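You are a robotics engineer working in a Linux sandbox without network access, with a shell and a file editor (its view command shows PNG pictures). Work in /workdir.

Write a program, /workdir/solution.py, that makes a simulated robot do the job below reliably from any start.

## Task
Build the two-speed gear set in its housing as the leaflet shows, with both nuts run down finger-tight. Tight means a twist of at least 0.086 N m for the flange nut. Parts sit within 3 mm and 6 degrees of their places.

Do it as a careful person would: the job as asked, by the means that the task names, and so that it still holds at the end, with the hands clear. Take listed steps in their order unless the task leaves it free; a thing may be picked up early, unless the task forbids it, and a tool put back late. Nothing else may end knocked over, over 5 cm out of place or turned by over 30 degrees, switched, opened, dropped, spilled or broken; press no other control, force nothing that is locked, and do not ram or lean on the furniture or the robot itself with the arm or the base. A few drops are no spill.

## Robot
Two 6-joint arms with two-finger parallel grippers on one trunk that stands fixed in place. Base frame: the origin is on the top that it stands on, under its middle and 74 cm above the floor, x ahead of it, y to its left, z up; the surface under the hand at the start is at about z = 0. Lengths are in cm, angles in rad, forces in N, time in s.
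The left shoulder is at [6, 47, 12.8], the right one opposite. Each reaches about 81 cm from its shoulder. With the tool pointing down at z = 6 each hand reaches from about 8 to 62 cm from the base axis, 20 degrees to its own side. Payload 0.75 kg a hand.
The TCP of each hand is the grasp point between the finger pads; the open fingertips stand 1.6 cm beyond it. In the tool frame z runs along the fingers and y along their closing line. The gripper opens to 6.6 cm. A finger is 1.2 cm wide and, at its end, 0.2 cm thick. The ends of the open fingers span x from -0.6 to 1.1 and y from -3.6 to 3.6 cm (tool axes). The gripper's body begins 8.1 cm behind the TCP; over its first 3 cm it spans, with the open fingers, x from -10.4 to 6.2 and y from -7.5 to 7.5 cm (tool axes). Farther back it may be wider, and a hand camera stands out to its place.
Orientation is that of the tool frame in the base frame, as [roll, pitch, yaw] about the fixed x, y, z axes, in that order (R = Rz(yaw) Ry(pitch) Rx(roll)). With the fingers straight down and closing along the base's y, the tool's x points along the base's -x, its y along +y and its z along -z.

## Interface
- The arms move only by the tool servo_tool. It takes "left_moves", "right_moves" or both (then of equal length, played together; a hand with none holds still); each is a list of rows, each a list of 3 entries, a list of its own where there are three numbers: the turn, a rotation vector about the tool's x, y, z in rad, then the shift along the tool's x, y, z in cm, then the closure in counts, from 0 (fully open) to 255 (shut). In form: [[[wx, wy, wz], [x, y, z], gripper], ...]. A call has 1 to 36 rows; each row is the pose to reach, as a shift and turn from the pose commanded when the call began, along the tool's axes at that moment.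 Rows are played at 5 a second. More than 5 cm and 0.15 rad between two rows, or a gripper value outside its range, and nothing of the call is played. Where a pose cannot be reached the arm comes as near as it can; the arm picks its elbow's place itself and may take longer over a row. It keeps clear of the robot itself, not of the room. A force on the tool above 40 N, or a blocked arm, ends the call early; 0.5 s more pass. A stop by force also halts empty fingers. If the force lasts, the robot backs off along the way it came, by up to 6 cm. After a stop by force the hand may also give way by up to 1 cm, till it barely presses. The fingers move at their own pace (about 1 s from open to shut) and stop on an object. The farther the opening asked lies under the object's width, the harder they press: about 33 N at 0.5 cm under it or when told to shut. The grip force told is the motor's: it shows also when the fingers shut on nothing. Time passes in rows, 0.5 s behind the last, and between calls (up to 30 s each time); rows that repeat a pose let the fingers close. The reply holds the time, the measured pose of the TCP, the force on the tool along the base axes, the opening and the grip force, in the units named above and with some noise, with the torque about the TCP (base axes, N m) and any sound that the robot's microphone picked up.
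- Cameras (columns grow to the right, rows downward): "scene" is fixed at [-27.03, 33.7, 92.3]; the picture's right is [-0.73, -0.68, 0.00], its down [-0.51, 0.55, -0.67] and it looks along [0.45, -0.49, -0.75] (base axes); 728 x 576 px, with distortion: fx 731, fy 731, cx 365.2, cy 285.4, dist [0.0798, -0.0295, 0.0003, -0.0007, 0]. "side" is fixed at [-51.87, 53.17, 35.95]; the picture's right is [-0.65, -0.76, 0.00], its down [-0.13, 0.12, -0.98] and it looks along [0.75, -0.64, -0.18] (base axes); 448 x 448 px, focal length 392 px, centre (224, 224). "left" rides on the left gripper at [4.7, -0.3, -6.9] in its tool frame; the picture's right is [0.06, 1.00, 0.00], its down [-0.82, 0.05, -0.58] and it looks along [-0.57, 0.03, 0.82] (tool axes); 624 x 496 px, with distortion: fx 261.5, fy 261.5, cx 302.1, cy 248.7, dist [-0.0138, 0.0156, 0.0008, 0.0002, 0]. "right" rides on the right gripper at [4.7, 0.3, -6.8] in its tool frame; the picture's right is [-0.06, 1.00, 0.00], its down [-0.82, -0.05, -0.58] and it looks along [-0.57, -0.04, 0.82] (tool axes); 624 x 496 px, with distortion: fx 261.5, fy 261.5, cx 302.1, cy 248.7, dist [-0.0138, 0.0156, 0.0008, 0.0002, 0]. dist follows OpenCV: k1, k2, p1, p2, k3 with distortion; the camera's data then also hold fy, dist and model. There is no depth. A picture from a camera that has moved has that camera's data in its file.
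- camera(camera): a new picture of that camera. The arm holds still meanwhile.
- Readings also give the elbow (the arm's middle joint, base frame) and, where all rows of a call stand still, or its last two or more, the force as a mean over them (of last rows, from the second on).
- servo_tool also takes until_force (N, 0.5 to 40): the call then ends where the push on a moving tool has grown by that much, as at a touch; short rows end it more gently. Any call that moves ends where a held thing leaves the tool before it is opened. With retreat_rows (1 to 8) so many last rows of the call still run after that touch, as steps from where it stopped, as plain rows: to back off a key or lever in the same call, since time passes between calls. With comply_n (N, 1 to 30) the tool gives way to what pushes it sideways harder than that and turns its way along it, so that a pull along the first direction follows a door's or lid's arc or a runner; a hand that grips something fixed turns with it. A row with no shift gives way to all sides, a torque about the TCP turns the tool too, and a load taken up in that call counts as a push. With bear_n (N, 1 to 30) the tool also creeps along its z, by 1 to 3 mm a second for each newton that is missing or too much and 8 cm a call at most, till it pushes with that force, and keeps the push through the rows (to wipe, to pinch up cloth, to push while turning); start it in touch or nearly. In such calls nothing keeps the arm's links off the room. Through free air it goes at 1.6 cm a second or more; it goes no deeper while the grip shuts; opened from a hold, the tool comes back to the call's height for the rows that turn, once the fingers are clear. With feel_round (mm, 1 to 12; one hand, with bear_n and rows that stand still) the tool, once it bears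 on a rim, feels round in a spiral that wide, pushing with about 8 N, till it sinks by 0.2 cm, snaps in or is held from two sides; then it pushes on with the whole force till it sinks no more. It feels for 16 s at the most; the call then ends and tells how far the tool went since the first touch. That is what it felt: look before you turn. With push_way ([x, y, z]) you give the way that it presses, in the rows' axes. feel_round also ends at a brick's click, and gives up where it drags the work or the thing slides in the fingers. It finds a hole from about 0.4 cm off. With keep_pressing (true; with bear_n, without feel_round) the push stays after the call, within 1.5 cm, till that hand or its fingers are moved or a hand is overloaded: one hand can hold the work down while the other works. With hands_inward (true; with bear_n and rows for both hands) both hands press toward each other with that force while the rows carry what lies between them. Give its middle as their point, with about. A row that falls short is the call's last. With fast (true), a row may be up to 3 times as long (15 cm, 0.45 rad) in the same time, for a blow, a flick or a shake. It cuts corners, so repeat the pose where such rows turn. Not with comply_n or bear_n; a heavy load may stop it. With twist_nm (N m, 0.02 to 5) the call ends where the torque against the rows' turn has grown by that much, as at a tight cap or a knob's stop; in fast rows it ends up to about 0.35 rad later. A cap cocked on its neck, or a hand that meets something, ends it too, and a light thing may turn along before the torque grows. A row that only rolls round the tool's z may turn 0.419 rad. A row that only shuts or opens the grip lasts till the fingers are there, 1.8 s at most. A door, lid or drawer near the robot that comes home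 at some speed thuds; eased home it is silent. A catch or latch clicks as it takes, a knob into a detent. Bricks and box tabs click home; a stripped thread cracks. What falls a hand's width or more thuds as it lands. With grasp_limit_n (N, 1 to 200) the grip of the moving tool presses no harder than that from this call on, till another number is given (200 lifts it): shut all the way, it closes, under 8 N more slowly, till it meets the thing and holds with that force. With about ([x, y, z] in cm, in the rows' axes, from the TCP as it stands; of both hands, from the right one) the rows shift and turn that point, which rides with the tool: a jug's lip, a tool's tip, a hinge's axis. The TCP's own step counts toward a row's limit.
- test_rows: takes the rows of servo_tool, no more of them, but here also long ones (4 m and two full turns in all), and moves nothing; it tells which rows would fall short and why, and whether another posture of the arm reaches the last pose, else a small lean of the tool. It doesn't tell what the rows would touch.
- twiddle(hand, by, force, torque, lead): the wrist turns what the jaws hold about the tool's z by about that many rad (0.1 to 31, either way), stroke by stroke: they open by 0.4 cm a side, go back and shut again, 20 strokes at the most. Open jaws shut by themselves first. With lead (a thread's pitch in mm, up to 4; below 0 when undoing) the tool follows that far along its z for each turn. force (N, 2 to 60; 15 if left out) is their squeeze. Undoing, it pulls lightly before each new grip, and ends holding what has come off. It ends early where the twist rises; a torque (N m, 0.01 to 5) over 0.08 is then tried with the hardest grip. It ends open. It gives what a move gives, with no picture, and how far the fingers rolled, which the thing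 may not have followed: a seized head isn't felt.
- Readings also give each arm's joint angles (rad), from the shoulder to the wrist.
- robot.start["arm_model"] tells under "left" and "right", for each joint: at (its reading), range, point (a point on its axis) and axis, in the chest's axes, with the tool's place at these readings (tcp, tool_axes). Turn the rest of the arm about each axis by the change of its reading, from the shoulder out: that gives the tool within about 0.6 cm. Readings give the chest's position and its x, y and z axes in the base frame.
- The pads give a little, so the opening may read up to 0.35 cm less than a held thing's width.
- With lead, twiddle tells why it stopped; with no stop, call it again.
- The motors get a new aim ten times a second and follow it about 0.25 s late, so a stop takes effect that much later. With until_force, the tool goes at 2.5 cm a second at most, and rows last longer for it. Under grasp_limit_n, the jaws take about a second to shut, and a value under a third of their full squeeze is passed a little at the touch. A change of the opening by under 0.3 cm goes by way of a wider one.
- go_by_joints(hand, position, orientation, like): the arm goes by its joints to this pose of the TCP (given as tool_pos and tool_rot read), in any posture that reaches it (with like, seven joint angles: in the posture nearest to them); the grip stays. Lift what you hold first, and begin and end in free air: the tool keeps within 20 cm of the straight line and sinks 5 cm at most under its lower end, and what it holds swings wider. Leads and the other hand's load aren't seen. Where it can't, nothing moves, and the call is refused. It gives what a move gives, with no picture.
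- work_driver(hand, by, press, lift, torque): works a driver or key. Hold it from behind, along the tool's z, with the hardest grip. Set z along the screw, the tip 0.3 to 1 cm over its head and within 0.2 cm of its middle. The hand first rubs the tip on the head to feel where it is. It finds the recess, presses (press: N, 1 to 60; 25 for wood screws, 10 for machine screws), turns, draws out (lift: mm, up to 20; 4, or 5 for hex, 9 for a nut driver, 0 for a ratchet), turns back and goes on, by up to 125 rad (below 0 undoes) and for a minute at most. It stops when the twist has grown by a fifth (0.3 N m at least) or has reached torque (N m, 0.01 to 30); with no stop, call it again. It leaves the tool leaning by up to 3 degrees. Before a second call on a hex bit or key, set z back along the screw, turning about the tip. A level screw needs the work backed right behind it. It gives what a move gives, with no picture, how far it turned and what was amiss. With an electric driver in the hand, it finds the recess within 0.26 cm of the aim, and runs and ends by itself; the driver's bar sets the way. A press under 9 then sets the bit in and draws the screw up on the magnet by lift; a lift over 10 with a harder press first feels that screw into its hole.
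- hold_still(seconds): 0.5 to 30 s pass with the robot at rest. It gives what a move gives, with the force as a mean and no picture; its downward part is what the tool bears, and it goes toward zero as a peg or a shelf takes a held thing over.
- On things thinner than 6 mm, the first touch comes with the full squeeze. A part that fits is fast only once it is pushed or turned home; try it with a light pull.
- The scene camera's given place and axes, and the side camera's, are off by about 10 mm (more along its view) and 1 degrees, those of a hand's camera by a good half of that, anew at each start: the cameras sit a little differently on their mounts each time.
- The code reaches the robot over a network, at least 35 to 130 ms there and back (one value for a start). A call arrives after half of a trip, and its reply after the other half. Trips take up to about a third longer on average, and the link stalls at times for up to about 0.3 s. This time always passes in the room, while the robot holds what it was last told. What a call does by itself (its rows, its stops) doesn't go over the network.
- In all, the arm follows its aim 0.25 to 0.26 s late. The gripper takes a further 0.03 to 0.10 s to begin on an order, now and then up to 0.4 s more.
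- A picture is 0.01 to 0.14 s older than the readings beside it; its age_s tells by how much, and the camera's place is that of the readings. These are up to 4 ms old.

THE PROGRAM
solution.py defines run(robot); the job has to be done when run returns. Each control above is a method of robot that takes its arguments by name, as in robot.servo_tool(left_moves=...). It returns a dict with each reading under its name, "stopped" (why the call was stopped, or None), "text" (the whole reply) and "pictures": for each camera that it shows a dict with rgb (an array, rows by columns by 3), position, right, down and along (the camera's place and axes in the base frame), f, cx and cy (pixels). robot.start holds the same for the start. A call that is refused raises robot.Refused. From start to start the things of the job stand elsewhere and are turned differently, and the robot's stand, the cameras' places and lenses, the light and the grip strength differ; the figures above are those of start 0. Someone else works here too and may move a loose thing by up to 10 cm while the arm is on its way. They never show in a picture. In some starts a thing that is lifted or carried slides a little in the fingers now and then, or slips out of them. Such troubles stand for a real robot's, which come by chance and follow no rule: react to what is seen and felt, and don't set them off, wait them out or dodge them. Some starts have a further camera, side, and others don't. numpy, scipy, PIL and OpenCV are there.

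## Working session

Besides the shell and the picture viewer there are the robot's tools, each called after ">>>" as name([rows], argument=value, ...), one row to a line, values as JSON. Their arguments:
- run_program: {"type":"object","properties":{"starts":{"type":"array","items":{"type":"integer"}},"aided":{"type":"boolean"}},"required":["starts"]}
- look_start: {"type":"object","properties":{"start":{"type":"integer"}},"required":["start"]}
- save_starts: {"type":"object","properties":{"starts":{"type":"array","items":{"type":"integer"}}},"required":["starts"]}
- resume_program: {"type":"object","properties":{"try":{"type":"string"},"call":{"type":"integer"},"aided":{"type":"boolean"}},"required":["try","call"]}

Start 0 reads:
time_s: 0.0
left_tool_pos: [33.77, 10.31, 25.38]
left_tool_rot: [3.122, -0.014, 3.136]
left_force: [-0.9, 0.6, -0.4]
left_wrist_torque: [-0.04, -0.04, 0.01]
left_grip_width: 6.59
left_grip_force: 0.1
left_joint angles: [0.923, 0.41, 0.0, 0.911, 0.0, 1.843, 0.916]
left_elbow: [16.48, 33.12, 37.89]
right_tool_pos: [31.7, -15.58, 25.51]
right_tool_rot: [-3.128, -0.014, -3.135]
right_force: [0.5, 0.5, 0.5]
right_wrist_torque: [0.0, -0.03, -0.01]
right_grip_width: 6.59
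right_grip_force: 0.0
right_joint angles: [0.885, 0.183, 0.0, 1.244, 0.002, 1.733, 0.878]
right_elbow: [13.2, -38.19, 41.21]
chest position: [-0.01, 0.0, 12.8]
chest axes: [[1.0, 0.0, 0.0], [0.0, 1.0, 0.0], [0.0, 0.0, 1.0]]
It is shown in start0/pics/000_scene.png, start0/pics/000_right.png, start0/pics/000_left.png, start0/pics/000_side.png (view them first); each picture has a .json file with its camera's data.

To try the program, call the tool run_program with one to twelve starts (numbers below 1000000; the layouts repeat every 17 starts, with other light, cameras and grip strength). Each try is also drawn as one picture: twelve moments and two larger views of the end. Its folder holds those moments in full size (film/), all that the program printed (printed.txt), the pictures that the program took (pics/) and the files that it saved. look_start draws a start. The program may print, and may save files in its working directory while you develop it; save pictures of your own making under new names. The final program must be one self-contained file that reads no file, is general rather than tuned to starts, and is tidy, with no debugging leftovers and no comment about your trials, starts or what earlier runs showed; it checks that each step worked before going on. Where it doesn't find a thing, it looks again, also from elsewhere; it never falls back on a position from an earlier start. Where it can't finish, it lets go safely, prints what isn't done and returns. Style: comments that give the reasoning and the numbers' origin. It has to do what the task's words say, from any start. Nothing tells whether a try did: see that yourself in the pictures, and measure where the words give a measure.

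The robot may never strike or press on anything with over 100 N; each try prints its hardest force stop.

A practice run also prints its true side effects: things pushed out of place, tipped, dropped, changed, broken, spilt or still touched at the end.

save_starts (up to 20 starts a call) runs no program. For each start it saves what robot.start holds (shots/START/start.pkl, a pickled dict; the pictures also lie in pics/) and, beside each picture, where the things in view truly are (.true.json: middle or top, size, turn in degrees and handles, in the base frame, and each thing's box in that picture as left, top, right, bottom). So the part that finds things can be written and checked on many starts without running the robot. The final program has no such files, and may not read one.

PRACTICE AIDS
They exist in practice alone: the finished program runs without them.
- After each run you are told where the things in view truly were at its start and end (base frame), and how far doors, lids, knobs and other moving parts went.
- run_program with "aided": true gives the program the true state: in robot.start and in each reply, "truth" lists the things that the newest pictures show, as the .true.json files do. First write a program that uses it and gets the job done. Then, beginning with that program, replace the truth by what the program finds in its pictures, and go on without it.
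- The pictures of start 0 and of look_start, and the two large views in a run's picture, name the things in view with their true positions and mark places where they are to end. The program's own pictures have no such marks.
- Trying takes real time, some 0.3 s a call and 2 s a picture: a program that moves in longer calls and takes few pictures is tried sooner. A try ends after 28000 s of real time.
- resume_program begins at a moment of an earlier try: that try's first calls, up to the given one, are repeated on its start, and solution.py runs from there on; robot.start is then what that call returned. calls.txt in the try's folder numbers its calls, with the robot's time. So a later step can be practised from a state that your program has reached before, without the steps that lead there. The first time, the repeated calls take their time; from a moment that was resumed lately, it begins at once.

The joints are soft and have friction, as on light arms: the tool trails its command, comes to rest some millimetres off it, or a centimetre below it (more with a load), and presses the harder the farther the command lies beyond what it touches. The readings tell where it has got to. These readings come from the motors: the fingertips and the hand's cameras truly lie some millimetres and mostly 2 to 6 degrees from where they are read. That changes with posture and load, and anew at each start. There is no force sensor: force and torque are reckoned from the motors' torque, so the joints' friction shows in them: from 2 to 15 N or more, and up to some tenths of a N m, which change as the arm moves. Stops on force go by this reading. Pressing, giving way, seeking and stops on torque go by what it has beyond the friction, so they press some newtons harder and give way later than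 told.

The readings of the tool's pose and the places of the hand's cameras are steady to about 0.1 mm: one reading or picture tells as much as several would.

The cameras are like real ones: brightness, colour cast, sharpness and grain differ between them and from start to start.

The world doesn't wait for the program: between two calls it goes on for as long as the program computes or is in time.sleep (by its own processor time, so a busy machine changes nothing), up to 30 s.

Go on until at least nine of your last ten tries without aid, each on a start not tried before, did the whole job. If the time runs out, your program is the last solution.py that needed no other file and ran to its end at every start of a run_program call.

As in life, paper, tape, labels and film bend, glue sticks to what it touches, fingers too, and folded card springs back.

```bash
cd /workdir; ls -laR . | head -50; nproc; free -g; python3 -c "import cv2, scipy, numpy; print(cv2.__version__, scipy.__version__, numpy.__version__)"; cat start0/pics/*.json
```

```text
.:
total 16
drwxr-xr-x  4 agent agent 4096 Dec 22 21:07 .
drwxr-xr-x 22 root  root  4096 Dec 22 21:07 ..
drwxr-xr-x  2 agent agent 4096 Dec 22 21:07 pics
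drwxr-xr-x  3 agent agent 4096 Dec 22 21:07 start0

./pics:
total 8
drwxr-xr-x 2 agent agent 4096 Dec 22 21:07 .
drwxr-xr-x 4 agent agent 4096 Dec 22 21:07 ..

./start0:
total 12
drwxr-xr-x 3 agent agent 4096 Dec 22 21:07 .
drwxr-xr-x 4 agent agent 4096 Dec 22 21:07 ..
drwxr-xr-x 2 agent agent 4096 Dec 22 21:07 pics

./start0/pics:
total 1668
drwxr-xr-x 2 agent agent   4096 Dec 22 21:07 .
drwxr-xr-x 3 agent agent   4096 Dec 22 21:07 ..
-rw-r--r-- 1 agent agent    272 Jan  1  1970 000_left.json
-rw-r--r-- 1 agent agent 454939 Jan  1  1970 000_left.png
-rw-r--r-- 1 agent agent    275 Jan  1  1970 000_right.json
-rw-r--r-- 1 agent agent 379676 Jan  1  1970 000_right.png
-rw-r--r-- 1 agent agent    274 Jan  1  1970 000_scene.json
-rw-r--r-- 1 agent agent 539998 Jan  1  1970 000_scene.png
-rw-r--r-- 1 agent agent    195 Jan  1  1970 000_side.json
-rw-r--r-- 1 agent agent 299902 Jan  1  1970 000_side.png
2
               total        used        free      shared  buff/cache   available
Mem:               3           0           3           0           0           3
Swap:              0           0           0
4.12.0 1.16.1 2.3.5
{"position": [29.18, 9.97, 32.22], "right": [-0.0527, 0.9984, 0.0195], "down": [0.8244, 0.0324, 0.5652], "along": [0.5637, 0.0459, -0.8247], "f": 261.5, "cx": 302.1, "cy": 248.7, "fy": 261.5, "dist": [-0.0138, 0.0156, 0.0008, 0.0002, 0], "model": "radial", "age_s": 0.104}{"position": [27.07, -15.23, 32.35], "right": [0.0549, 0.9984, -0.0152], "down": [0.8245, -0.0368, 0.5647], "along": [0.5632, -0.0436, -0.8252], "f": 261.5, "cx": 302.1, "cy": 248.7, "fy": 261.5, "dist": [-0.0138, 0.0156, 0.0008, 0.0002, 0], "model": "radial", "age_s": 0.12}{"position": [-27.03, 33.7, 92.3], "right": [-0.7329, -0.6804, 0.0], "down": [-0.5081, 0.5473, -0.6651], "along":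 [0.4525, -0.4874, -0.7467], "f": 731.0, "cx": 365.2, "cy": 285.4, "fy": 731.0, "dist": [0.0798, -0.0295, 0.0003, -0.0007, 0], "model": "radial", "age_s": 0.118}{"position": [-51.87, 53.17, 35.95], "right": [-0.6513, -0.7588, 0.0], "down": [-0.1343, 0.1153, -0.9842], "along": [0.7468, -0.641, -0.177], "f": 392.2, "cx": 224.0, "cy": 224.0, "age_s": 0.108}
```

View /workdir/start0/pics/000_scene.png

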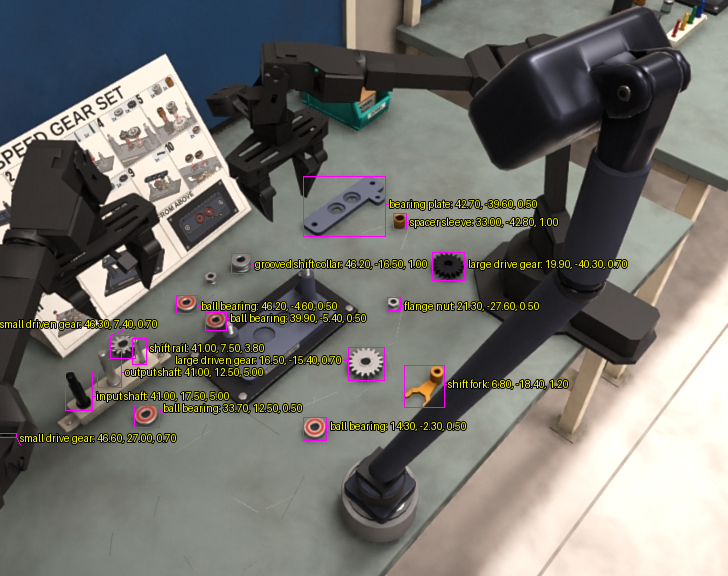

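View /workdir/start0/pics/000_right.png

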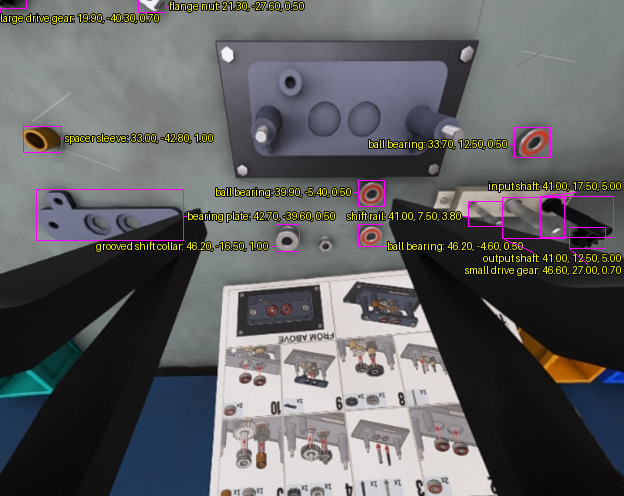

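View /workdir/start0/pics/000_left.png

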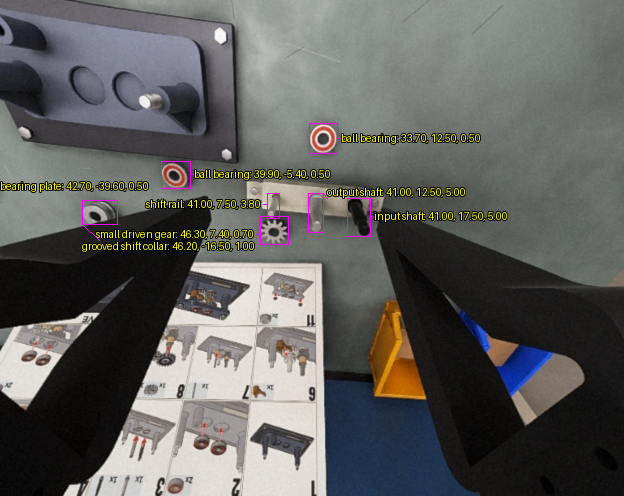

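View /workdir/start0/pics/000_side.png

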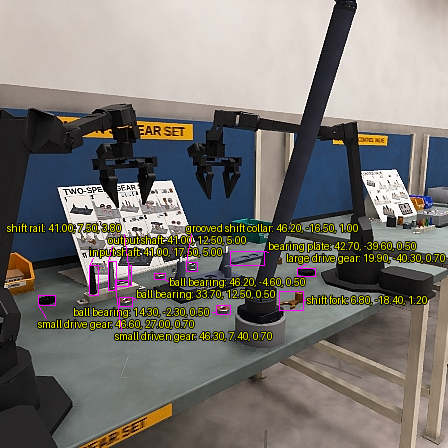

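>>> save_starts(starts=[0,1,2,3,4,5,6,7,8,9,10,11,12,13,14,15,16])

```text
shots/0: start.pkl, pics/000_scene.true.json, pics/000_right.true.json, pics/000_left.true.json, pics/000_side.true.json
shots/1: start.pkl, pics/000_scene.true.json, pics/000_right.true.json, pics/000_left.true.json, pics/000_side.true.json
shots/2: start.pkl, pics/000_scene.true.json, pics/000_right.true.json, pics/000_left.true.json, pics/000_side.true.json
shots/3: start.pkl, pics/000_scene.true.json, pics/000_right.true.json, pics/000_left.true.json, pics/000_side.true.json
shots/4: start.pkl, pics/000_scene.true.json, pics/000_right.true.json, pics/000_left.true.json, pics/000_side.true.json
shots/5: start.pkl, pics/000_scene.true.json, pics/000_right.true.json, pics/000_left.true.json, pics/000_side.true.json
shots/6: start.pkl, pics/000_scene.true.json, pics/000_right.true.json, pics/000_left.true.json, pics/000_side.true.json
shots/7: start.pkl, pics/000_scene.true.json, pics/000_right.true.json, pics/000_left.true.json, pics/000_side.true.json
shots/8: start.pkl, pics/000_scene.true.json, pics/000_right.true.json, pics/000_left.true.json, pics/000_side.true.json
shots/9: start.pkl, pics/000_scene.true.json, pics/000_right.true.json, pics/000_left.true.json, pics/000_side.true.json
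shots/10: start.pkl, pics/000_scene.true.json, pics/000_right.true.json, pics/000_left.true.json, pics/000_side.true.json
shots/11: start.pkl, pics/000_scene.true.json, pics/000_right.true.json, pics/000_left.true.json, pics/000_side.true.json
shots/12: start.pkl, pics/000_scene.true.json, pics/000_right.true.json, pics/000_left.true.json, pics/000_side.true.json
shots/13: start.pkl, pics/000_scene.true.json, pics/000_right.true.json, pics/000_left.true.json, pics/000_side.true.json
shots/14: start.pkl, pics/000_scene.true.json, pics/000_right.true.json, pics/000_left.true.json, pics/000_side.true.json
shots/15: start.pkl, pics/000_scene.true.json, pics/000_right.true.json, pics/000_left.true.json, pics/000_side.true.json
shots/16: start.pkl, pics/000_scene.true.json, pics/000_right.true.json, pics/000_left.true.json, pics/000_side.true.json
```

```bash
cd /workdir; ls -R shots/0; cat shots/0/pics/000_scene.true.json; echo; python3 -c "
import pickle
d=pickle.load(open('shots/0/start.pkl','rb'))
for k,v in d.items():
    if k!='pictures': print(k, v)
for k,v in d['pictures'].items():
    print(k, {a:(b if a!='rgb' else b.shape) for a,b in v.items()})
"
```

```text
shots/0:
pics
start.pkl

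shots/0/pics:
000_left.json
000_left.png
000_left.true.json
000_right.json
000_right.png
000_right.true.json
000_scene.json
000_scene.png
000_scene.true.json
000_side.json
000_side.png
000_side.true.json
{"time_s": 0.0, "things": [{"name": "ball bearing", "centre": [33.7, 12.5, 0.5], "size": [3.2, 3.2, 1.0], "yaw": 6.0, "tilt": 0, "foot_top_z": [0.0, 1.0], "box": [134, 405, 159, 427]}, {"name": "ball bearing", "centre": [39.9, -5.4, 0.5], "size": [3.2, 3.2, 1.0], "yaw": 167.0, "tilt": 0, "foot_top_z": [0.0, 1.0], "box": [205, 312, 226, 330]}, {"name": "ball bearing", "centre": [46.2, -4.6, 0.5], "size": [3.2, 3.2, 1.0], "yaw": -174.0, "tilt": 0, "foot_top_z": [0.0, 1.0], "box": [176, 295, 197, 313]}, {"name": "ball bearing", "centre": [14.3, -2.3, 0.5], "size": [3.2, 3.2, 1.0], "yaw": 70.0, "tilt": 0, "foot_top_z": [0.0, 1.0], "box": [303, 417, 326, 440]}, {"name": "input shaft", "centre": [41.0, 17.5, 5.0], "size": [2.0, 2.0, 8.2], "yaw": -25.0, "tilt": 0, "foot_top_z": [0.9, 9.1], "box": [65, 371, 92, 410]}, {"name": "output shaft", "centre": [41.0, 12.5, 5.0], "size": [2.0, 2.0, 8.2], "yaw": -12.0, "tilt": 0, "foot_top_z": [0.9, 9.1], "box": [97, 349, 121, 387]}, {"name": "small drive gear", "centre": [46.6, 27.0, 0.7], "size": [3.8, 3.8, 1.4], "yaw": -127.0, "tilt": 0, "foot_top_z": [0.0, 1.4], "box": [-7, 433, 16, 437]}, {"name": "large driven gear", "centre": [16.5, -15.4, 0.7], "size": [5.4, 5.4, 1.4], "yaw": -79.0, "tilt": 0, "foot_top_z": [0.0, 1.4], "box": [348, 347, 384, 380]}, {"name": "large drive gear", "centre": [19.9, -40.3, 0.7], "size": [5.4, 5.4, 1.4], "yaw": 95.0, "tilt": 0, "foot_top_z": [0.0, 1.4], "box": [432, 252, 464, 280]}, {"name": "small driven gear", "centre": [46.3, 7.4, 0.7], "size": [3.8, 3.8, 1.4], "yaw": -62.0, "tilt": 0, "foot_top_z": [0.0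, 1.4], "box": [110, 335, 135, 358]}, {"name": "spacer sleeve", "centre": [33.0, -42.8, 1.0], "size": [2.2, 2.2, 2.0], "yaw": 106.0, "tilt": 0, "foot_top_z": [0.0, 2.0], "box": [393, 213, 406, 229]}, {"name": "grooved shift collar", "centre": [46.2, -16.5, 1.0], "size": [3.2, 3.2, 2.0], "yaw": -137.0, "tilt": 0, "foot_top_z": [0.0, 2.0], "box": [231, 253, 251, 273]}, {"name": "shift fork", "centre": [6.8, -18.4, 1.2], "size": [6.6, 3.7, 2.4], "yaw": -87.0, "tilt": 0, "foot_top_z": [0.0, 2.4], "box": [404, 365, 444, 407]}, {"name": "shift rail", "centre": [41.0, 7.5, 3.8], "size": [0.8, 0.8, 6.8], "yaw": 92.0, "tilt": 0, "foot_top_z": [0.4, 7.2], "box": [132, 338, 146, 364]}, {"name": "bearing plate", "centre": [42.7, -39.6, 0.5], "size": [18.4, 6.9, 1.0], "yaw": -90.0, "tilt": 0, "foot_top_z": [0.0, 1.0], "box": [303, 176, 385, 236]}, {"name": "flange nut", "centre": [21.3, -27.6, 0.5], "size": [2.1, 2.1, 1.0], "yaw": 98.0, "tilt": 0, "foot_top_z": [0.0, 1.0], "box": [387, 297, 400, 310]}]}
stopped None
text time_s: 0.0
left_tool_pos: [33.77, 10.31, 25.38]
left_tool_rot: [3.122, -0.014, 3.136]
left_force: [-0.9, 0.6, -0.4]
left_wrist_torque: [-0.04, -0.04, 0.01]
left_grip_width: 6.59
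left_grip_force: 0.1
left_joint angles: [0.923, 0.41, 0.0, 0.911, 0.0, 1.843, 0.916]
left_elbow: [16.48, 33.12, 37.89]
right_tool_pos: [31.7, -15.58, 25.51]
right_tool_rot: [-3.128, -0.014, -3.135]
right_force: [0.5, 0.5, 0.5]
right_wrist_torque: [0.0, -0.03, -0.01]
right_grip_width: 6.59
right_grip_force: 0.0
right_joint angles: [0.885, 0.183, 0.0, 1.244, 0.002, 1.733, 0.878]
right_elbow: [13.2, -38.19, 41.21]
chest position: [-0.01, 0.0, 12.8]
chest axes: [[1.0, 0.0, 0.0], [0.0, 1.0, 0.0], [0.0, 0.0, 1.0]]
time_s 0.0
left_tool_pos [33.77, 10.31, 25.38]
left_tool_rot [3.122, -0.014, 3.136]
left_force [-0.9, 0.6, -0.4]
left_wrist_torque [-0.04, -0.04, 0.01]
left_grip_width 6.59
left_grip_force 0.1
left_joint angles [0.923, 0.41, 0.0, 0.911, 0.0, 1.843, 0.916]
left_elbow [16.48, 33.12, 37.89]
right_tool_pos [31.7, -15.58, 25.51]
right_tool_rot [-3.128, -0.014, -3.135]
right_force [0.5, 0.5, 0.5]
right_wrist_torque [0.0, -0.03, -0.01]
right_grip_width 6.59
right_grip_force 0.0
right_joint angles [0.885, 0.183, 0.0, 1.244, 0.002, 1.733, 0.878]
right_elbow [13.2, -38.19, 41.21]
chest position [-0.01, 0.0, 12.8]
chest axes [[1.0, 0.0, 0.0], [0.0, 1.0, 0.0], [0.0, 0.0, 1.0]]
arm_model {'left': {'at': [0.9231, 0.40998, 0.0, 0.91124, -0.00017, 1.84394, 0.91682], 'range': [[-3.05433, 3.05433], [-1.81514, 1.22173], [0.0, 0.0], [0.03491, 3.10669], [-3.05433, 3.05433], [-1.8326, 2.19911], [-3.05433, 3.05433]], 'point': [[6.0, 47.0, -4.8], [6.0, 47.0, 0.0], [6.0, 47.0, 0.0], [16.51, 33.11, 25.14], [28.2, 17.65, 30.08], [34.05, 9.92, 32.55], [33.9, 10.12, 22.08]], 'axis': [[0.0, 0.0, -1.0], [0.7975, 0.6033, 0.0], [0.0, 0.0, 0.0], [0.7975, 0.6033, 0.0], [-0.5846, 0.7728, -0.2469], [0.7975, 0.6033, 0.0001], [0.0142, -0.0189, 0.9997]], 'slides': [False, False, False, False, False, False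, False], 'tcp': [33.77, 10.3, 12.58], 'tool_axes': [[-0.9999, 0.0054, 0.0135], [0.0056, 0.9998, 0.0189], [-0.0134, 0.0189, -0.9997]]}, 'right': {'at': [0.88488, 0.18326, 0.0, 1.24512, 0.00209, 1.73364, 0.8779], 'range': [[-3.05433, 3.05433], [-1.81514, 1.22173], [0.0, 0.0], [0.03491, 3.10669], [-3.05433, 3.05433], [-1.8326, 2.19911], [-3.05433, 3.05433]], 'point': [[6.0, -47.0, -4.8], [6.0, -47.0, 0.0], [6.0, -47.0, 0.0], [13.17, -38.24, 28.42], [25.71, -22.92, 31.25], [31.98, -15.26, 32.67], [31.83, -15.41, 22.2]], 'axis': [[0.0, 0.0, 1.0], [-0.7738, 0.6334, 0.0], [0.0, 0.0, 0.0], [-0.7738, 0.6334, 0.0], [0.627, 0.766, 0.1419], [-0.774, 0.6331, 0.0021], [-0.0146, -0.0145, -0.9998]], 'slides': [False, False, False, False, False, False, False], 'tcp': [31.7, -15.55, 12.7], 'tool_axes': [[-0.9999, -0.0065, 0.0139], [-0.0067, 0.9999, -0.0144], [-0.0138, -0.0145, -0.9998]]}}
scene {'position': array([-27.03,  33.7 ,  92.3 ]), 'right': array([-0.7329, -0.6804,  0.    ]), 'down': array([-0.5081,  0.5473, -0.6651]), 'along': array([ 0.4525, -0.4874, -0.7467]), 'f': 731.0, 'cx': 365.2, 'cy': 285.4, 'fy': 731.0, 'dist': array([ 0.0798, -0.0295,  0.0003, -0.0007,  0.    ]), 'model': 'radial', 'age_s': 0.118, 'rgb': (576, 728, 3)}
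right {'position': array([ 27.07, -15.23,  32.35]), 'right': array([ 0.0549,  0.9984, -0.0152]), 'down': array([ 0.8245, -0.0368,  0.5647]), 'along': array([ 0.5632, -0.0436, -0.8252]), 'f': 261.5, 'cx': 302.1, 'cy': 248.7, 'fy': 261.5, 'dist': array([-0.0138,  0.0156,  0.0008,  0.0002,  0.    ]), 'model': 'radial', 'age_s': 0.12, 'rgb': (496, 624, 3)}
left {'position': array([29.18,  9.97, 32.22]), 'right': array([-0.0527,  0.9984,  0.0195]), 'down': array([0.8244, 0.0324, 0.5652]), 'along': array([ 0.5637,  0.0459, -0.8247]), 'f': 261.5, 'cx': 302.1, 'cy': 248.7, 'fy': 261.5, 'dist': array([-0.0138,  0.0156,  0.0008,  0.0002,  0.    ]), 'model': 'radial', 'age_s': 0.104, 'rgb': (496, 624, 3)}
side {'position': array([-51.87,  53.17,  35.95]), 'right': array([-0.6513, -0.7588,  0.    ]), 'down': array([-0.1343,  0.1153, -0.9842]), 'along': array([ 0.7468, -0.641 , -0.177 ]), 'f': 392.2, 'cx': 224.0, 'cy': 224.0, 'age_s': 0.108, 'rgb': (448, 448, 3)}
```

```bash
cd /workdir; pip list 2>/dev/null; which gcc g++ cc clang; lscpu | head -30; df -h /workdir
```

```text
Filesystem      Size  Used Avail Use% Mounted on
/dev/vda        252G  1.4G   80G   2% /which: no gcc in (/usr/local/sbin:/usr/local/bin:/usr/sbin:/usr/bin:/sbin:/bin)
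which: no g++ in (/usr/local/sbin:/usr/local/bin:/usr/sbin:/usr/bin:/sbin:/bin)
which: no cc in (/usr/local/sbin:/usr/local/bin:/usr/sbin:/usr/bin:/sbin:/bin)
which: no clang in (/usr/local/sbin:/usr/local/bin:/usr/sbin:/usr/bin:/sbin:/bin)
bash: lscpu: command not found
```

View /workdir/v/a.png

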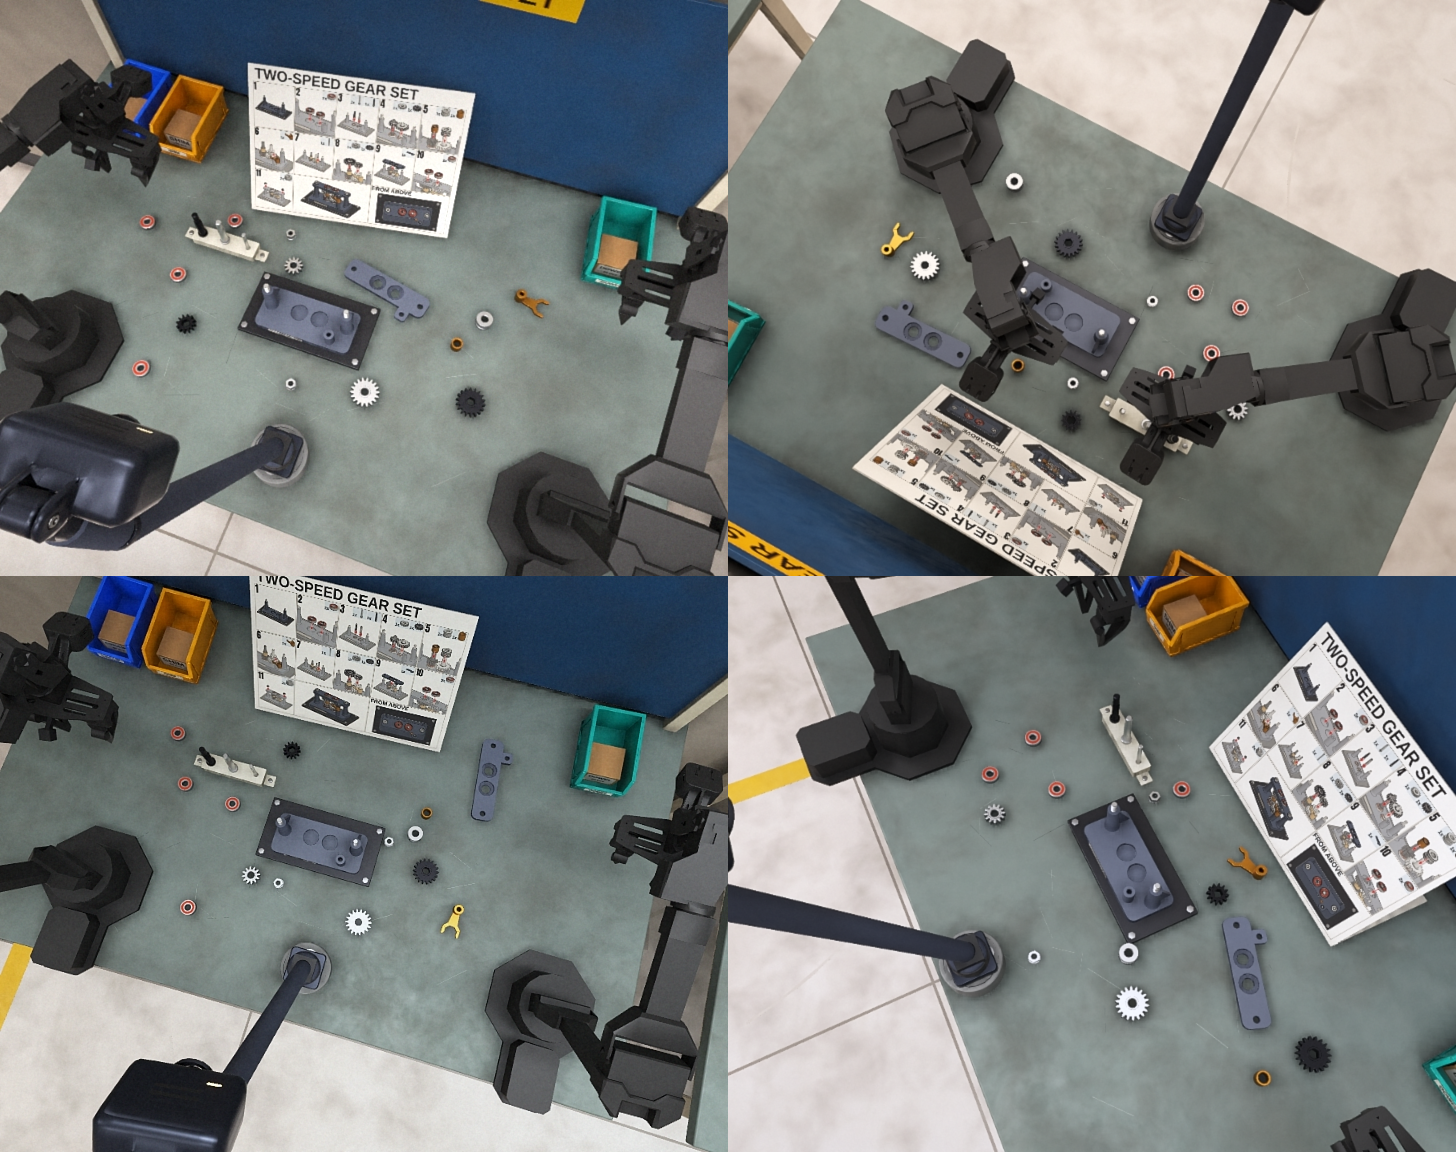

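```bash
cd /workdir; python3 mont.py v/a.png 3 shots/{5,6,7,8,9,10}/pics/000_scene.png; python3 mont.py v/b.png 3 shots/{11,12,13,14,15,16}/pics/000_scene.png
python3 - <<'E'
import pickle
for s in range(17):
    d=pickle.load(open(f'/workdir/shots/{s}/start.pkl','rb'))
    p=d['pictures']
    print(s,d['left_tool_pos'],d['left_tool_rot'],d['right_tool_pos'],d['chest position'],d['arm_model']['left']['point'][0],d['arm_model']['right']['point'][0])
    print('    ',p['scene']['position'],p['scene']['f'],p['scene']['rgb'].shape,p['left']['f'],p['left']['rgb'].shape,p['left']['dist'],p['left']['model'],p['right']['f'],list(p))
E
```

```text
0 [33.77, 10.31, 25.38] [3.122, -0.014, 3.136] [31.7, -15.58, 25.51] [-0.01, 0.0, 12.8] [6.0, 47.0, -4.8] [6.0, -47.0, -4.8]
     [-27.03  33.7   92.3 ] 731.0 (576, 728, 3) 261.5 (496, 624, 3) [-0.0138  0.0156  0.0008  0.0002  0.    ] radial 261.5 ['scene', 'right', 'left', 'side']
1 [30.54, 36.58, 28.07] [3.135, -0.014, -3.14] [30.04, -46.9, 32.41] [-0.01, 0.01, 12.81] [6.0, 47.0, -4.8] [6.0, -47.0, -4.8]
     [-12.55 -19.67 110.67] 602.1 (576, 728, 3) 261.5 (496, 624, 3) [-0.0138  0.0156  0.0008  0.0002  0.    ] radial 261.5 ['scene', 'right', 'left', 'side']
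2 [32.83, 13.04, 25.48] [3.126, -0.012, 3.138] [33.09, -12.09, 25.46] [-0.0, -0.0, 12.8] [6.0, 47.0, -4.8] [6.0, -47.0, -4.8]
     [ 39.7    3.14 142.51] 760.3 (576, 728, 3) 261.5 (496, 624, 3) [-0.0138  0.0156  0.0008  0.0002  0.    ] radial 261.5 ['scene', 'right', 'left', 'side']
3 [26.64, 39.98, 34.01] [3.135, -0.016, -3.141] [30.06, -47.05, 32.42] [-0.02, -0.0, 12.8] [6.0, 47.0, -4.8] [6.0, -47.0, -4.8]
     [  2.57  -9.82 115.14] 553.6 (576, 728, 3) 261.5 (496, 624, 3) [-0.0138  0.0156  0.0008  0.0002  0.    ] radial 261.5 ['scene', 'right', 'left', 'side']
4 [37.07, 33.8, 28.51] [3.133, -0.017, 3.142] [30.05, -47.0, 32.43] [0.01, 0.0, 12.79] [6.0, 47.0, -4.8] [6.0, -47.0, -4.8]
     [  5.1  -29.19 106.39] 669.1 (576, 728, 3) 261.5 (496, 624, 3) [-0.0138  0.0156  0.0008  0.0002  0.    ] radial 261.5 ['scene', 'right', 'left', 'side']
5 [32.52, 13.8, 25.41] [3.124, -0.014, 3.136] [31.73, -15.64, 28.17] [0.01, 0.01, 12.82] [6.0, 47.0, -4.8] [6.0, -47.0, -4.8]
     [ -6.87  -6.49 109.66] 670.2 (576, 728, 3) 261.5 (496, 624, 3) [-0.0138  0.0156  0.0008  0.0002  0.    ] radial 261.5 ['scene', 'right', 'left', 'side']
6 [28.44, 21.09, 32.26] [3.128, -0.013, 3.14] [28.7, -2.19, 25.62] [-0.0, -0.0, 12.8] [6.0, 47.0, -4.8] [6.0, -47.0, -4.8]
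     [  8.69 -11.29 110.38] 502.1 (576, 728, 3) 261.5 (496, 624, 3) [-0.0138  0.0156  0.0008  0.0002  0.    ] radial 261.5 ['scene', 'right', 'left', 'side']
7 [31.4, 27.73, 33.73] [3.131, -0.016, 3.141] [34.77, -5.57, 25.37] [-0.0, 0.01, 12.79] [6.0, 47.0, -4.8] [6.0, -47.0, -4.8]
     [ 34.89  -4.16 148.33] 760.3 (576, 728, 3) 261.5 (496, 624, 3) [-0.0138  0.0156  0.0008  0.0002  0.    ] radial 261.5 ['scene', 'right', 'left', 'side']
8 [31.61, 15.84, 25.5] [3.126, -0.014, 3.138] [26.33, -11.77, 29.64] [0.01, 0.0, 12.81] [6.0, 47.0, -4.8] [6.0, -47.0, -4.8]
     [ 35.8  -31.39 108.61] 491.4 (576, 728, 3) 261.5 (496, 624, 3) [-0.0138  0.0156  0.0008  0.0002  0.    ] radial 261.5 ['scene', 'right', 'left', 'side']
9 [32.45, 26.35, 25.64] [3.131, -0.014, 3.138] [28.46, -3.8, 25.32] [-0.01, 0.0, 12.81] [6.0, 47.0, -4.8] [6.0, -47.0, -4.8]
     [ -2.59  24.23 101.69] 573.5 (576, 728, 3) 261.5 (496, 624, 3) [-0.0138  0.0156  0.0008  0.0002  0.    ] radial 261.5 ['scene', 'right', 'left', 'side']
10 [36.02, 33.24, 25.56] [3.131, -0.018, 3.14] [34.76, -5.78, 25.31] [-0.01, 0.02, 12.81] [6.0, 47.0, -4.8] [6.0, -47.0, -4.8]
     [-15.23   6.9  106.07] 601.3 (576, 728, 3) 261.5 (496, 624, 3) [-0.0138  0.0156  0.0008  0.0002  0.    ] radial 261.5 ['scene', 'right', 'left', 'side']
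11 [29.99, 18.84, 25.6] [3.128, -0.01, 3.14] [33.47, -10.96, 25.4] [0.0, -0.01, 12.81] [6.0, 47.0, -4.8] [6.0, -47.0, -4.8]
     [  9.6  -14.03 103.52] 464.4 (576, 728, 3) 261.5 (496, 624, 3) [-0.0138  0.0156  0.0008  0.0002  0.    ] radial 261.5 ['scene', 'right', 'left', 'side']
12 [31.23, 16.61, 25.52] [3.126, -0.014, 3.138] [32.8, -12.93, 25.49] [-0.02, 0.02, 12.8] [6.0, 47.0, -4.8] [6.0, -47.0, -4.8]
     [ 32.57  16.37 154.47] 760.3 (576, 728, 3) 261.5 (496, 624, 3) [-0.0138  0.0156  0.0008  0.0002  0.    ] radial 261.5 ['scene', 'right', 'left', 'side']
13 [33.63, 32.63, 25.63] [3.133, -0.017, -3.141] [28.59, -2.53, 25.35] [0.02, -0.0, 12.79] [6.0, 47.0, -4.8] [6.0, -47.0, -4.8]
     [  5.76  12.06 118.33] 621.8 (576, 728, 3) 261.5 (496, 624, 3) [-0.0138  0.0156  0.0008  0.0002  0.    ] radial 261.5 ['scene', 'right', 'left', 'side']
14 [27.34, 22.5, 33.03] [3.129, -0.012, 3.138] [28.65, -2.25, 25.37] [0.0, -0.0, 12.8] [6.0, 47.0, -4.8] [6.0, -47.0, -4.8]
     [  5.6   10.47 119.36] 491.3 (576, 728, 3) 261.5 (496, 624, 3) [-0.0138  0.0156  0.0008  0.0002  0.    ] radial 261.5 ['scene', 'right', 'left', 'side']
15 [29.11, 30.2, 33.59] [3.129, -0.014, 3.14] [30.0, -47.0, 32.42] [0.01, -0.01, 12.79] [6.0, 47.0, -4.8] [6.0, -47.0, -4.8]
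     [  8.28  -7.95 112.72] 555.2 (576, 728, 3) 261.5 (496, 624, 3) [-0.0138  0.0156  0.0008  0.0002  0.    ] radial 261.5 ['scene', 'right', 'left', 'side']
16 [31.75, 27.32, 28.27] [3.13, -0.016, 3.14] [30.02, -46.97, 32.4] [0.0, 0.02, 12.8] [6.0, 47.0, -4.8] [6.0, -47.0, -4.8]
     [ -4.21  -6.37 108.84] 600.4 (576, 728, 3) 261.5 (496, 624, 3) [-0.0138  0.0156  0.0008  0.0002  0.    ] radial 261.5 ['scene', 'right', 'left', 'side']
```

View /workdir/v/a.png

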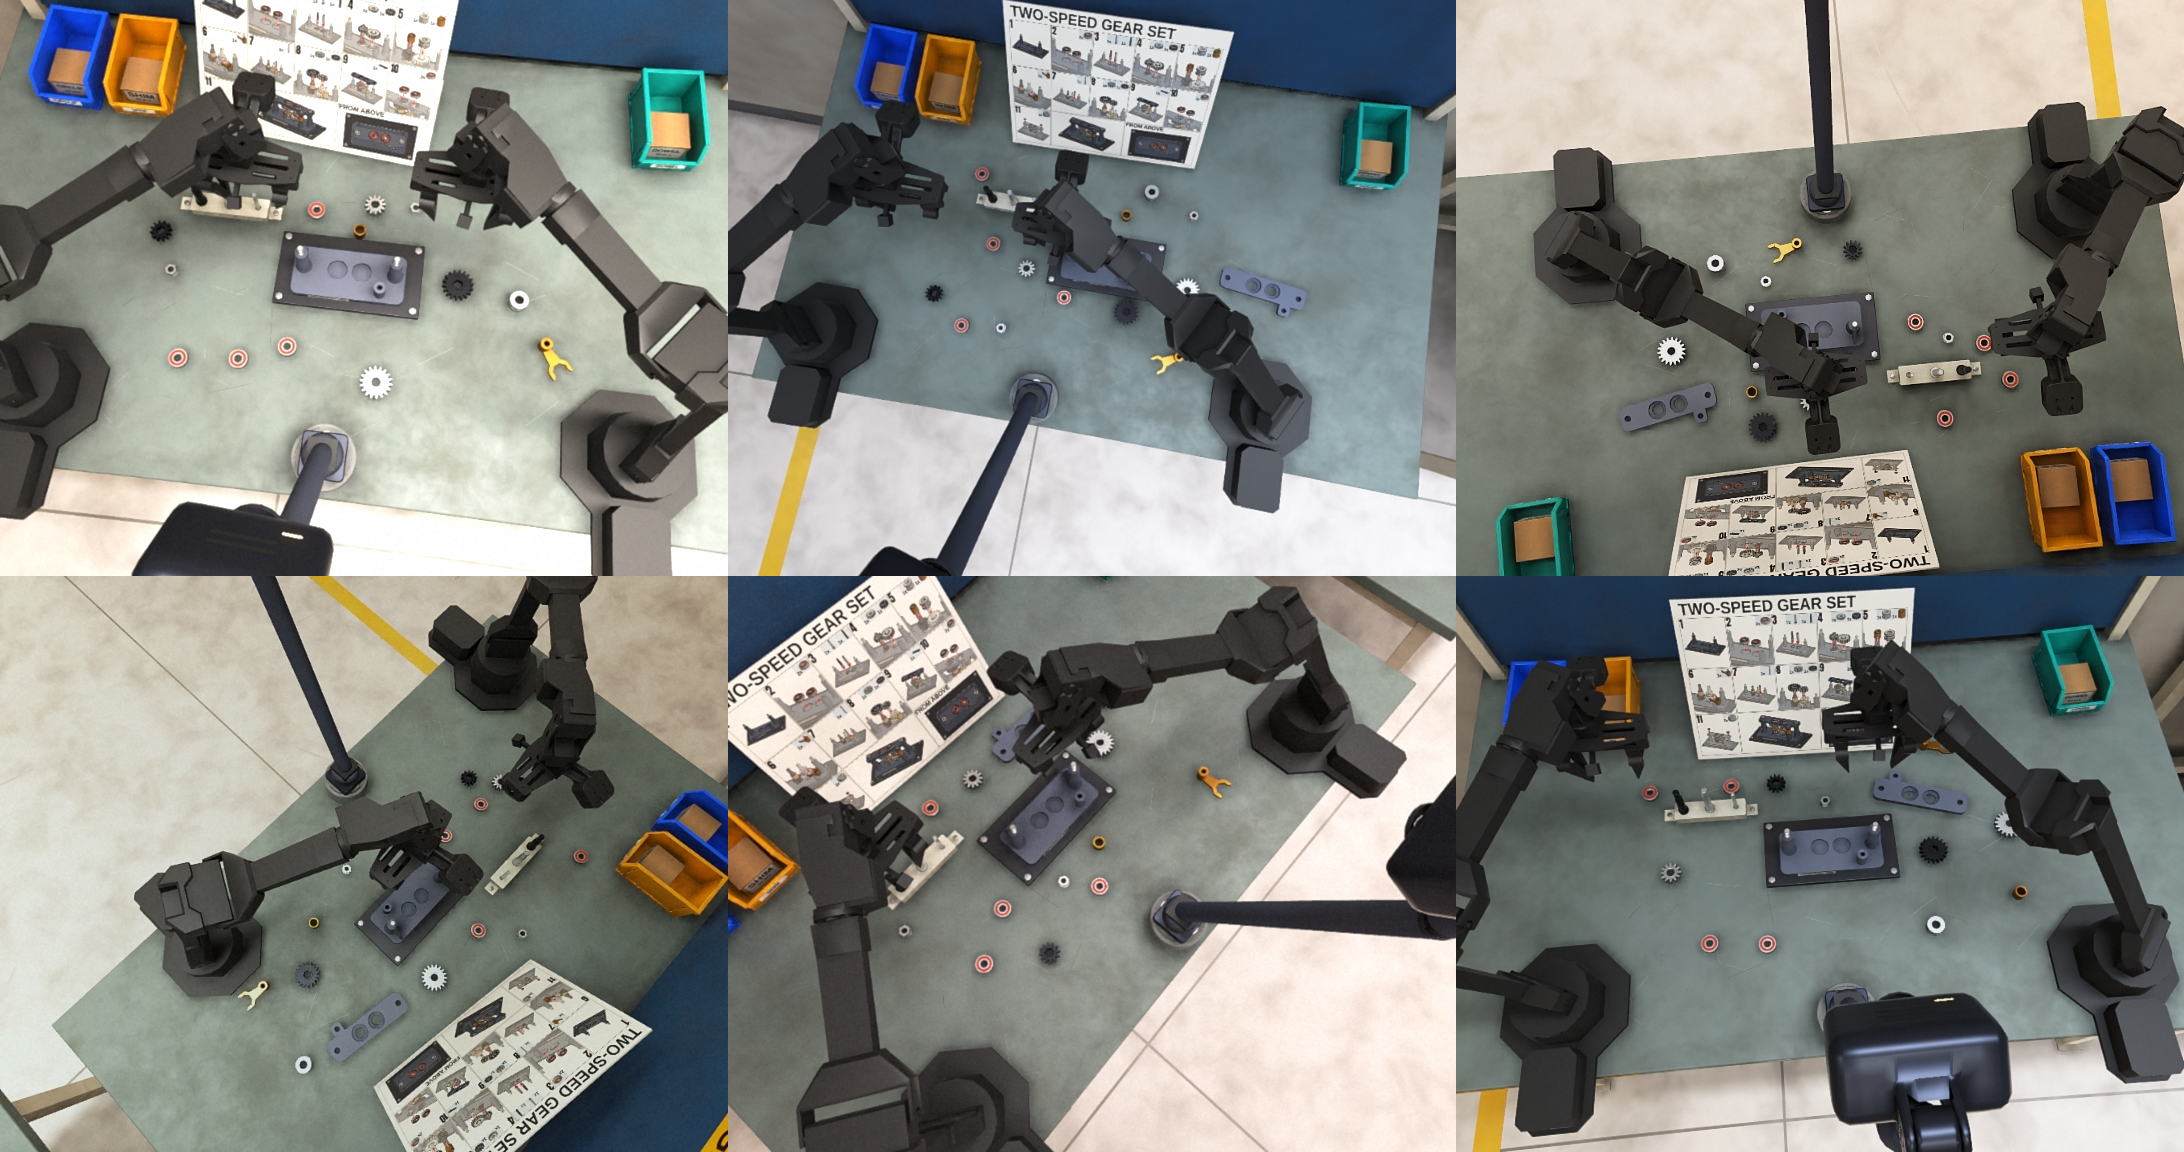

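View /workdir/v/b.png

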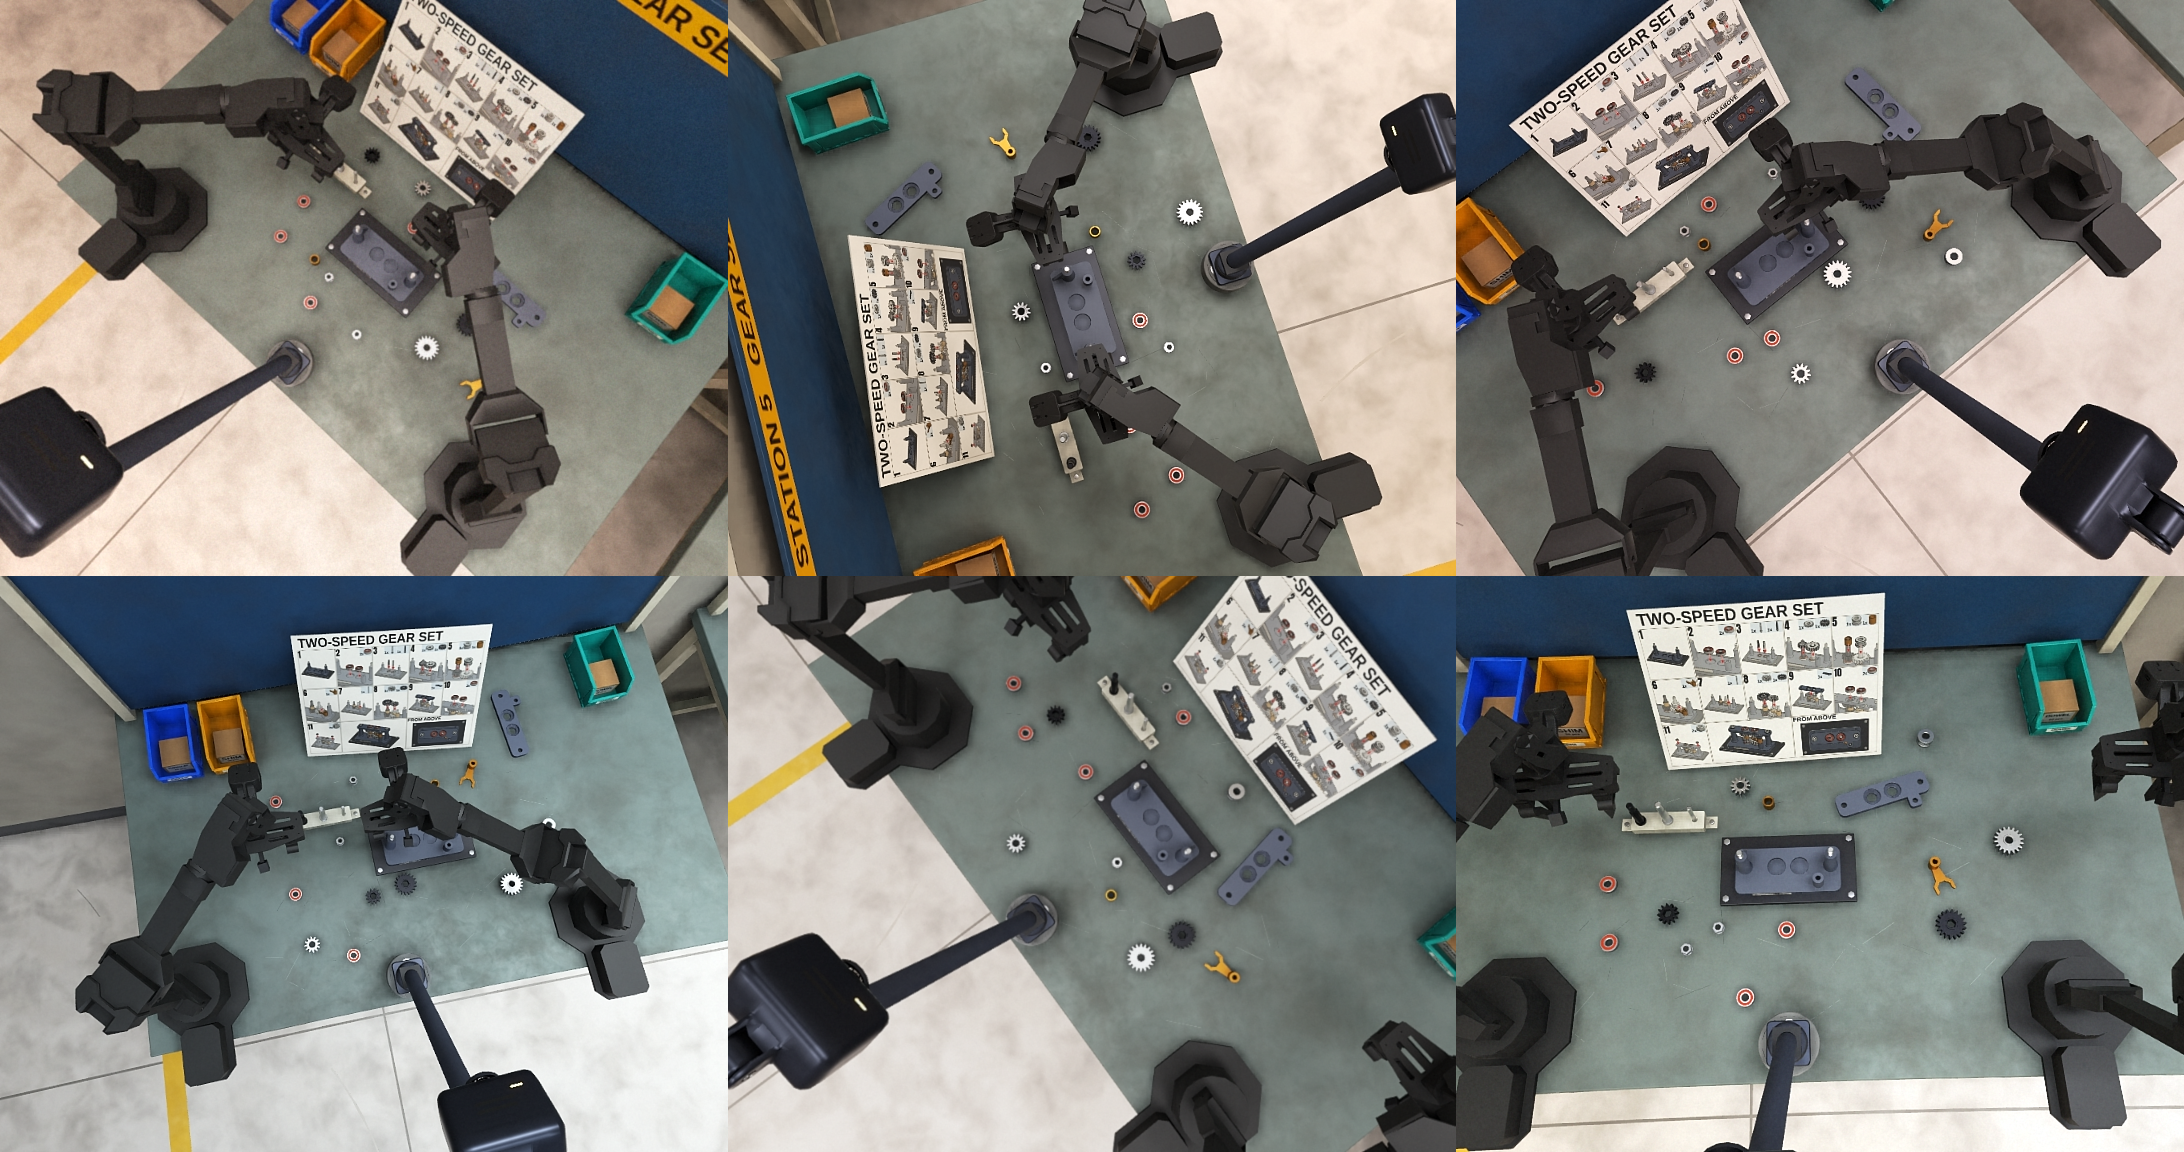

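```bash
cd /workdir; cat > solution.py <<'E'
import numpy as np, pickle, os, time
from scipy.spatial.transform import Rotation as Rot
def pose(r,h):
    return np.array(r[h+'_tool_pos'],float), Rot.from_euler('xyz',r[h+'_tool_rot']).as_matrix()
DOWN=np.diag([-1.,1,-1])
def Rz(a): return Rot.from_euler('z',a).as_matrix()
def Ry(a): return Rot.from_euler('y',a).as_matrix()
def run(robot):
    print(os.getcwd(), os.listdir('.'))
    last=robot.start
    cmd={h:list(pose(last,h)) for h in ('left','right')}
    def go(h,p,R,g=0):
        p0,R0=cmd[h]
        d=R0.T@(np.array(p)-p0); w=Rot.from_matrix(R0.T@R).as_rotvec()
        n=int(max(np.linalg.norm(d)/3,np.linalg.norm(w)/0.12))+1
        rows=[[list(w*k/n),list(d*k/n),g] for k in range(1,n+1)]
        t=time.time()
        r=robot.servo_tool(**{h+'_moves':rows})
        cmd[h]=[np.array(p,float),R]
        print('GO',p,time.time()-t,list(r['pictures']),r['text'])
        return r
    R=Ry(-0.45)@DOWN
    for z,x in ((30,49),(22,45),(14,41)):
        for y in (-17,-9,-1,7):
            if y==-1 and z==30: go('left',[30,40,30],DOWN)
            go('right',[x+4,y,z],R)
            t=time.time()
            r=robot.camera(camera='right')
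            print('CAM',time.time()-t,r['text'],list(r))
    print(r.get('truth'))
E
```

```text
(no output)
```

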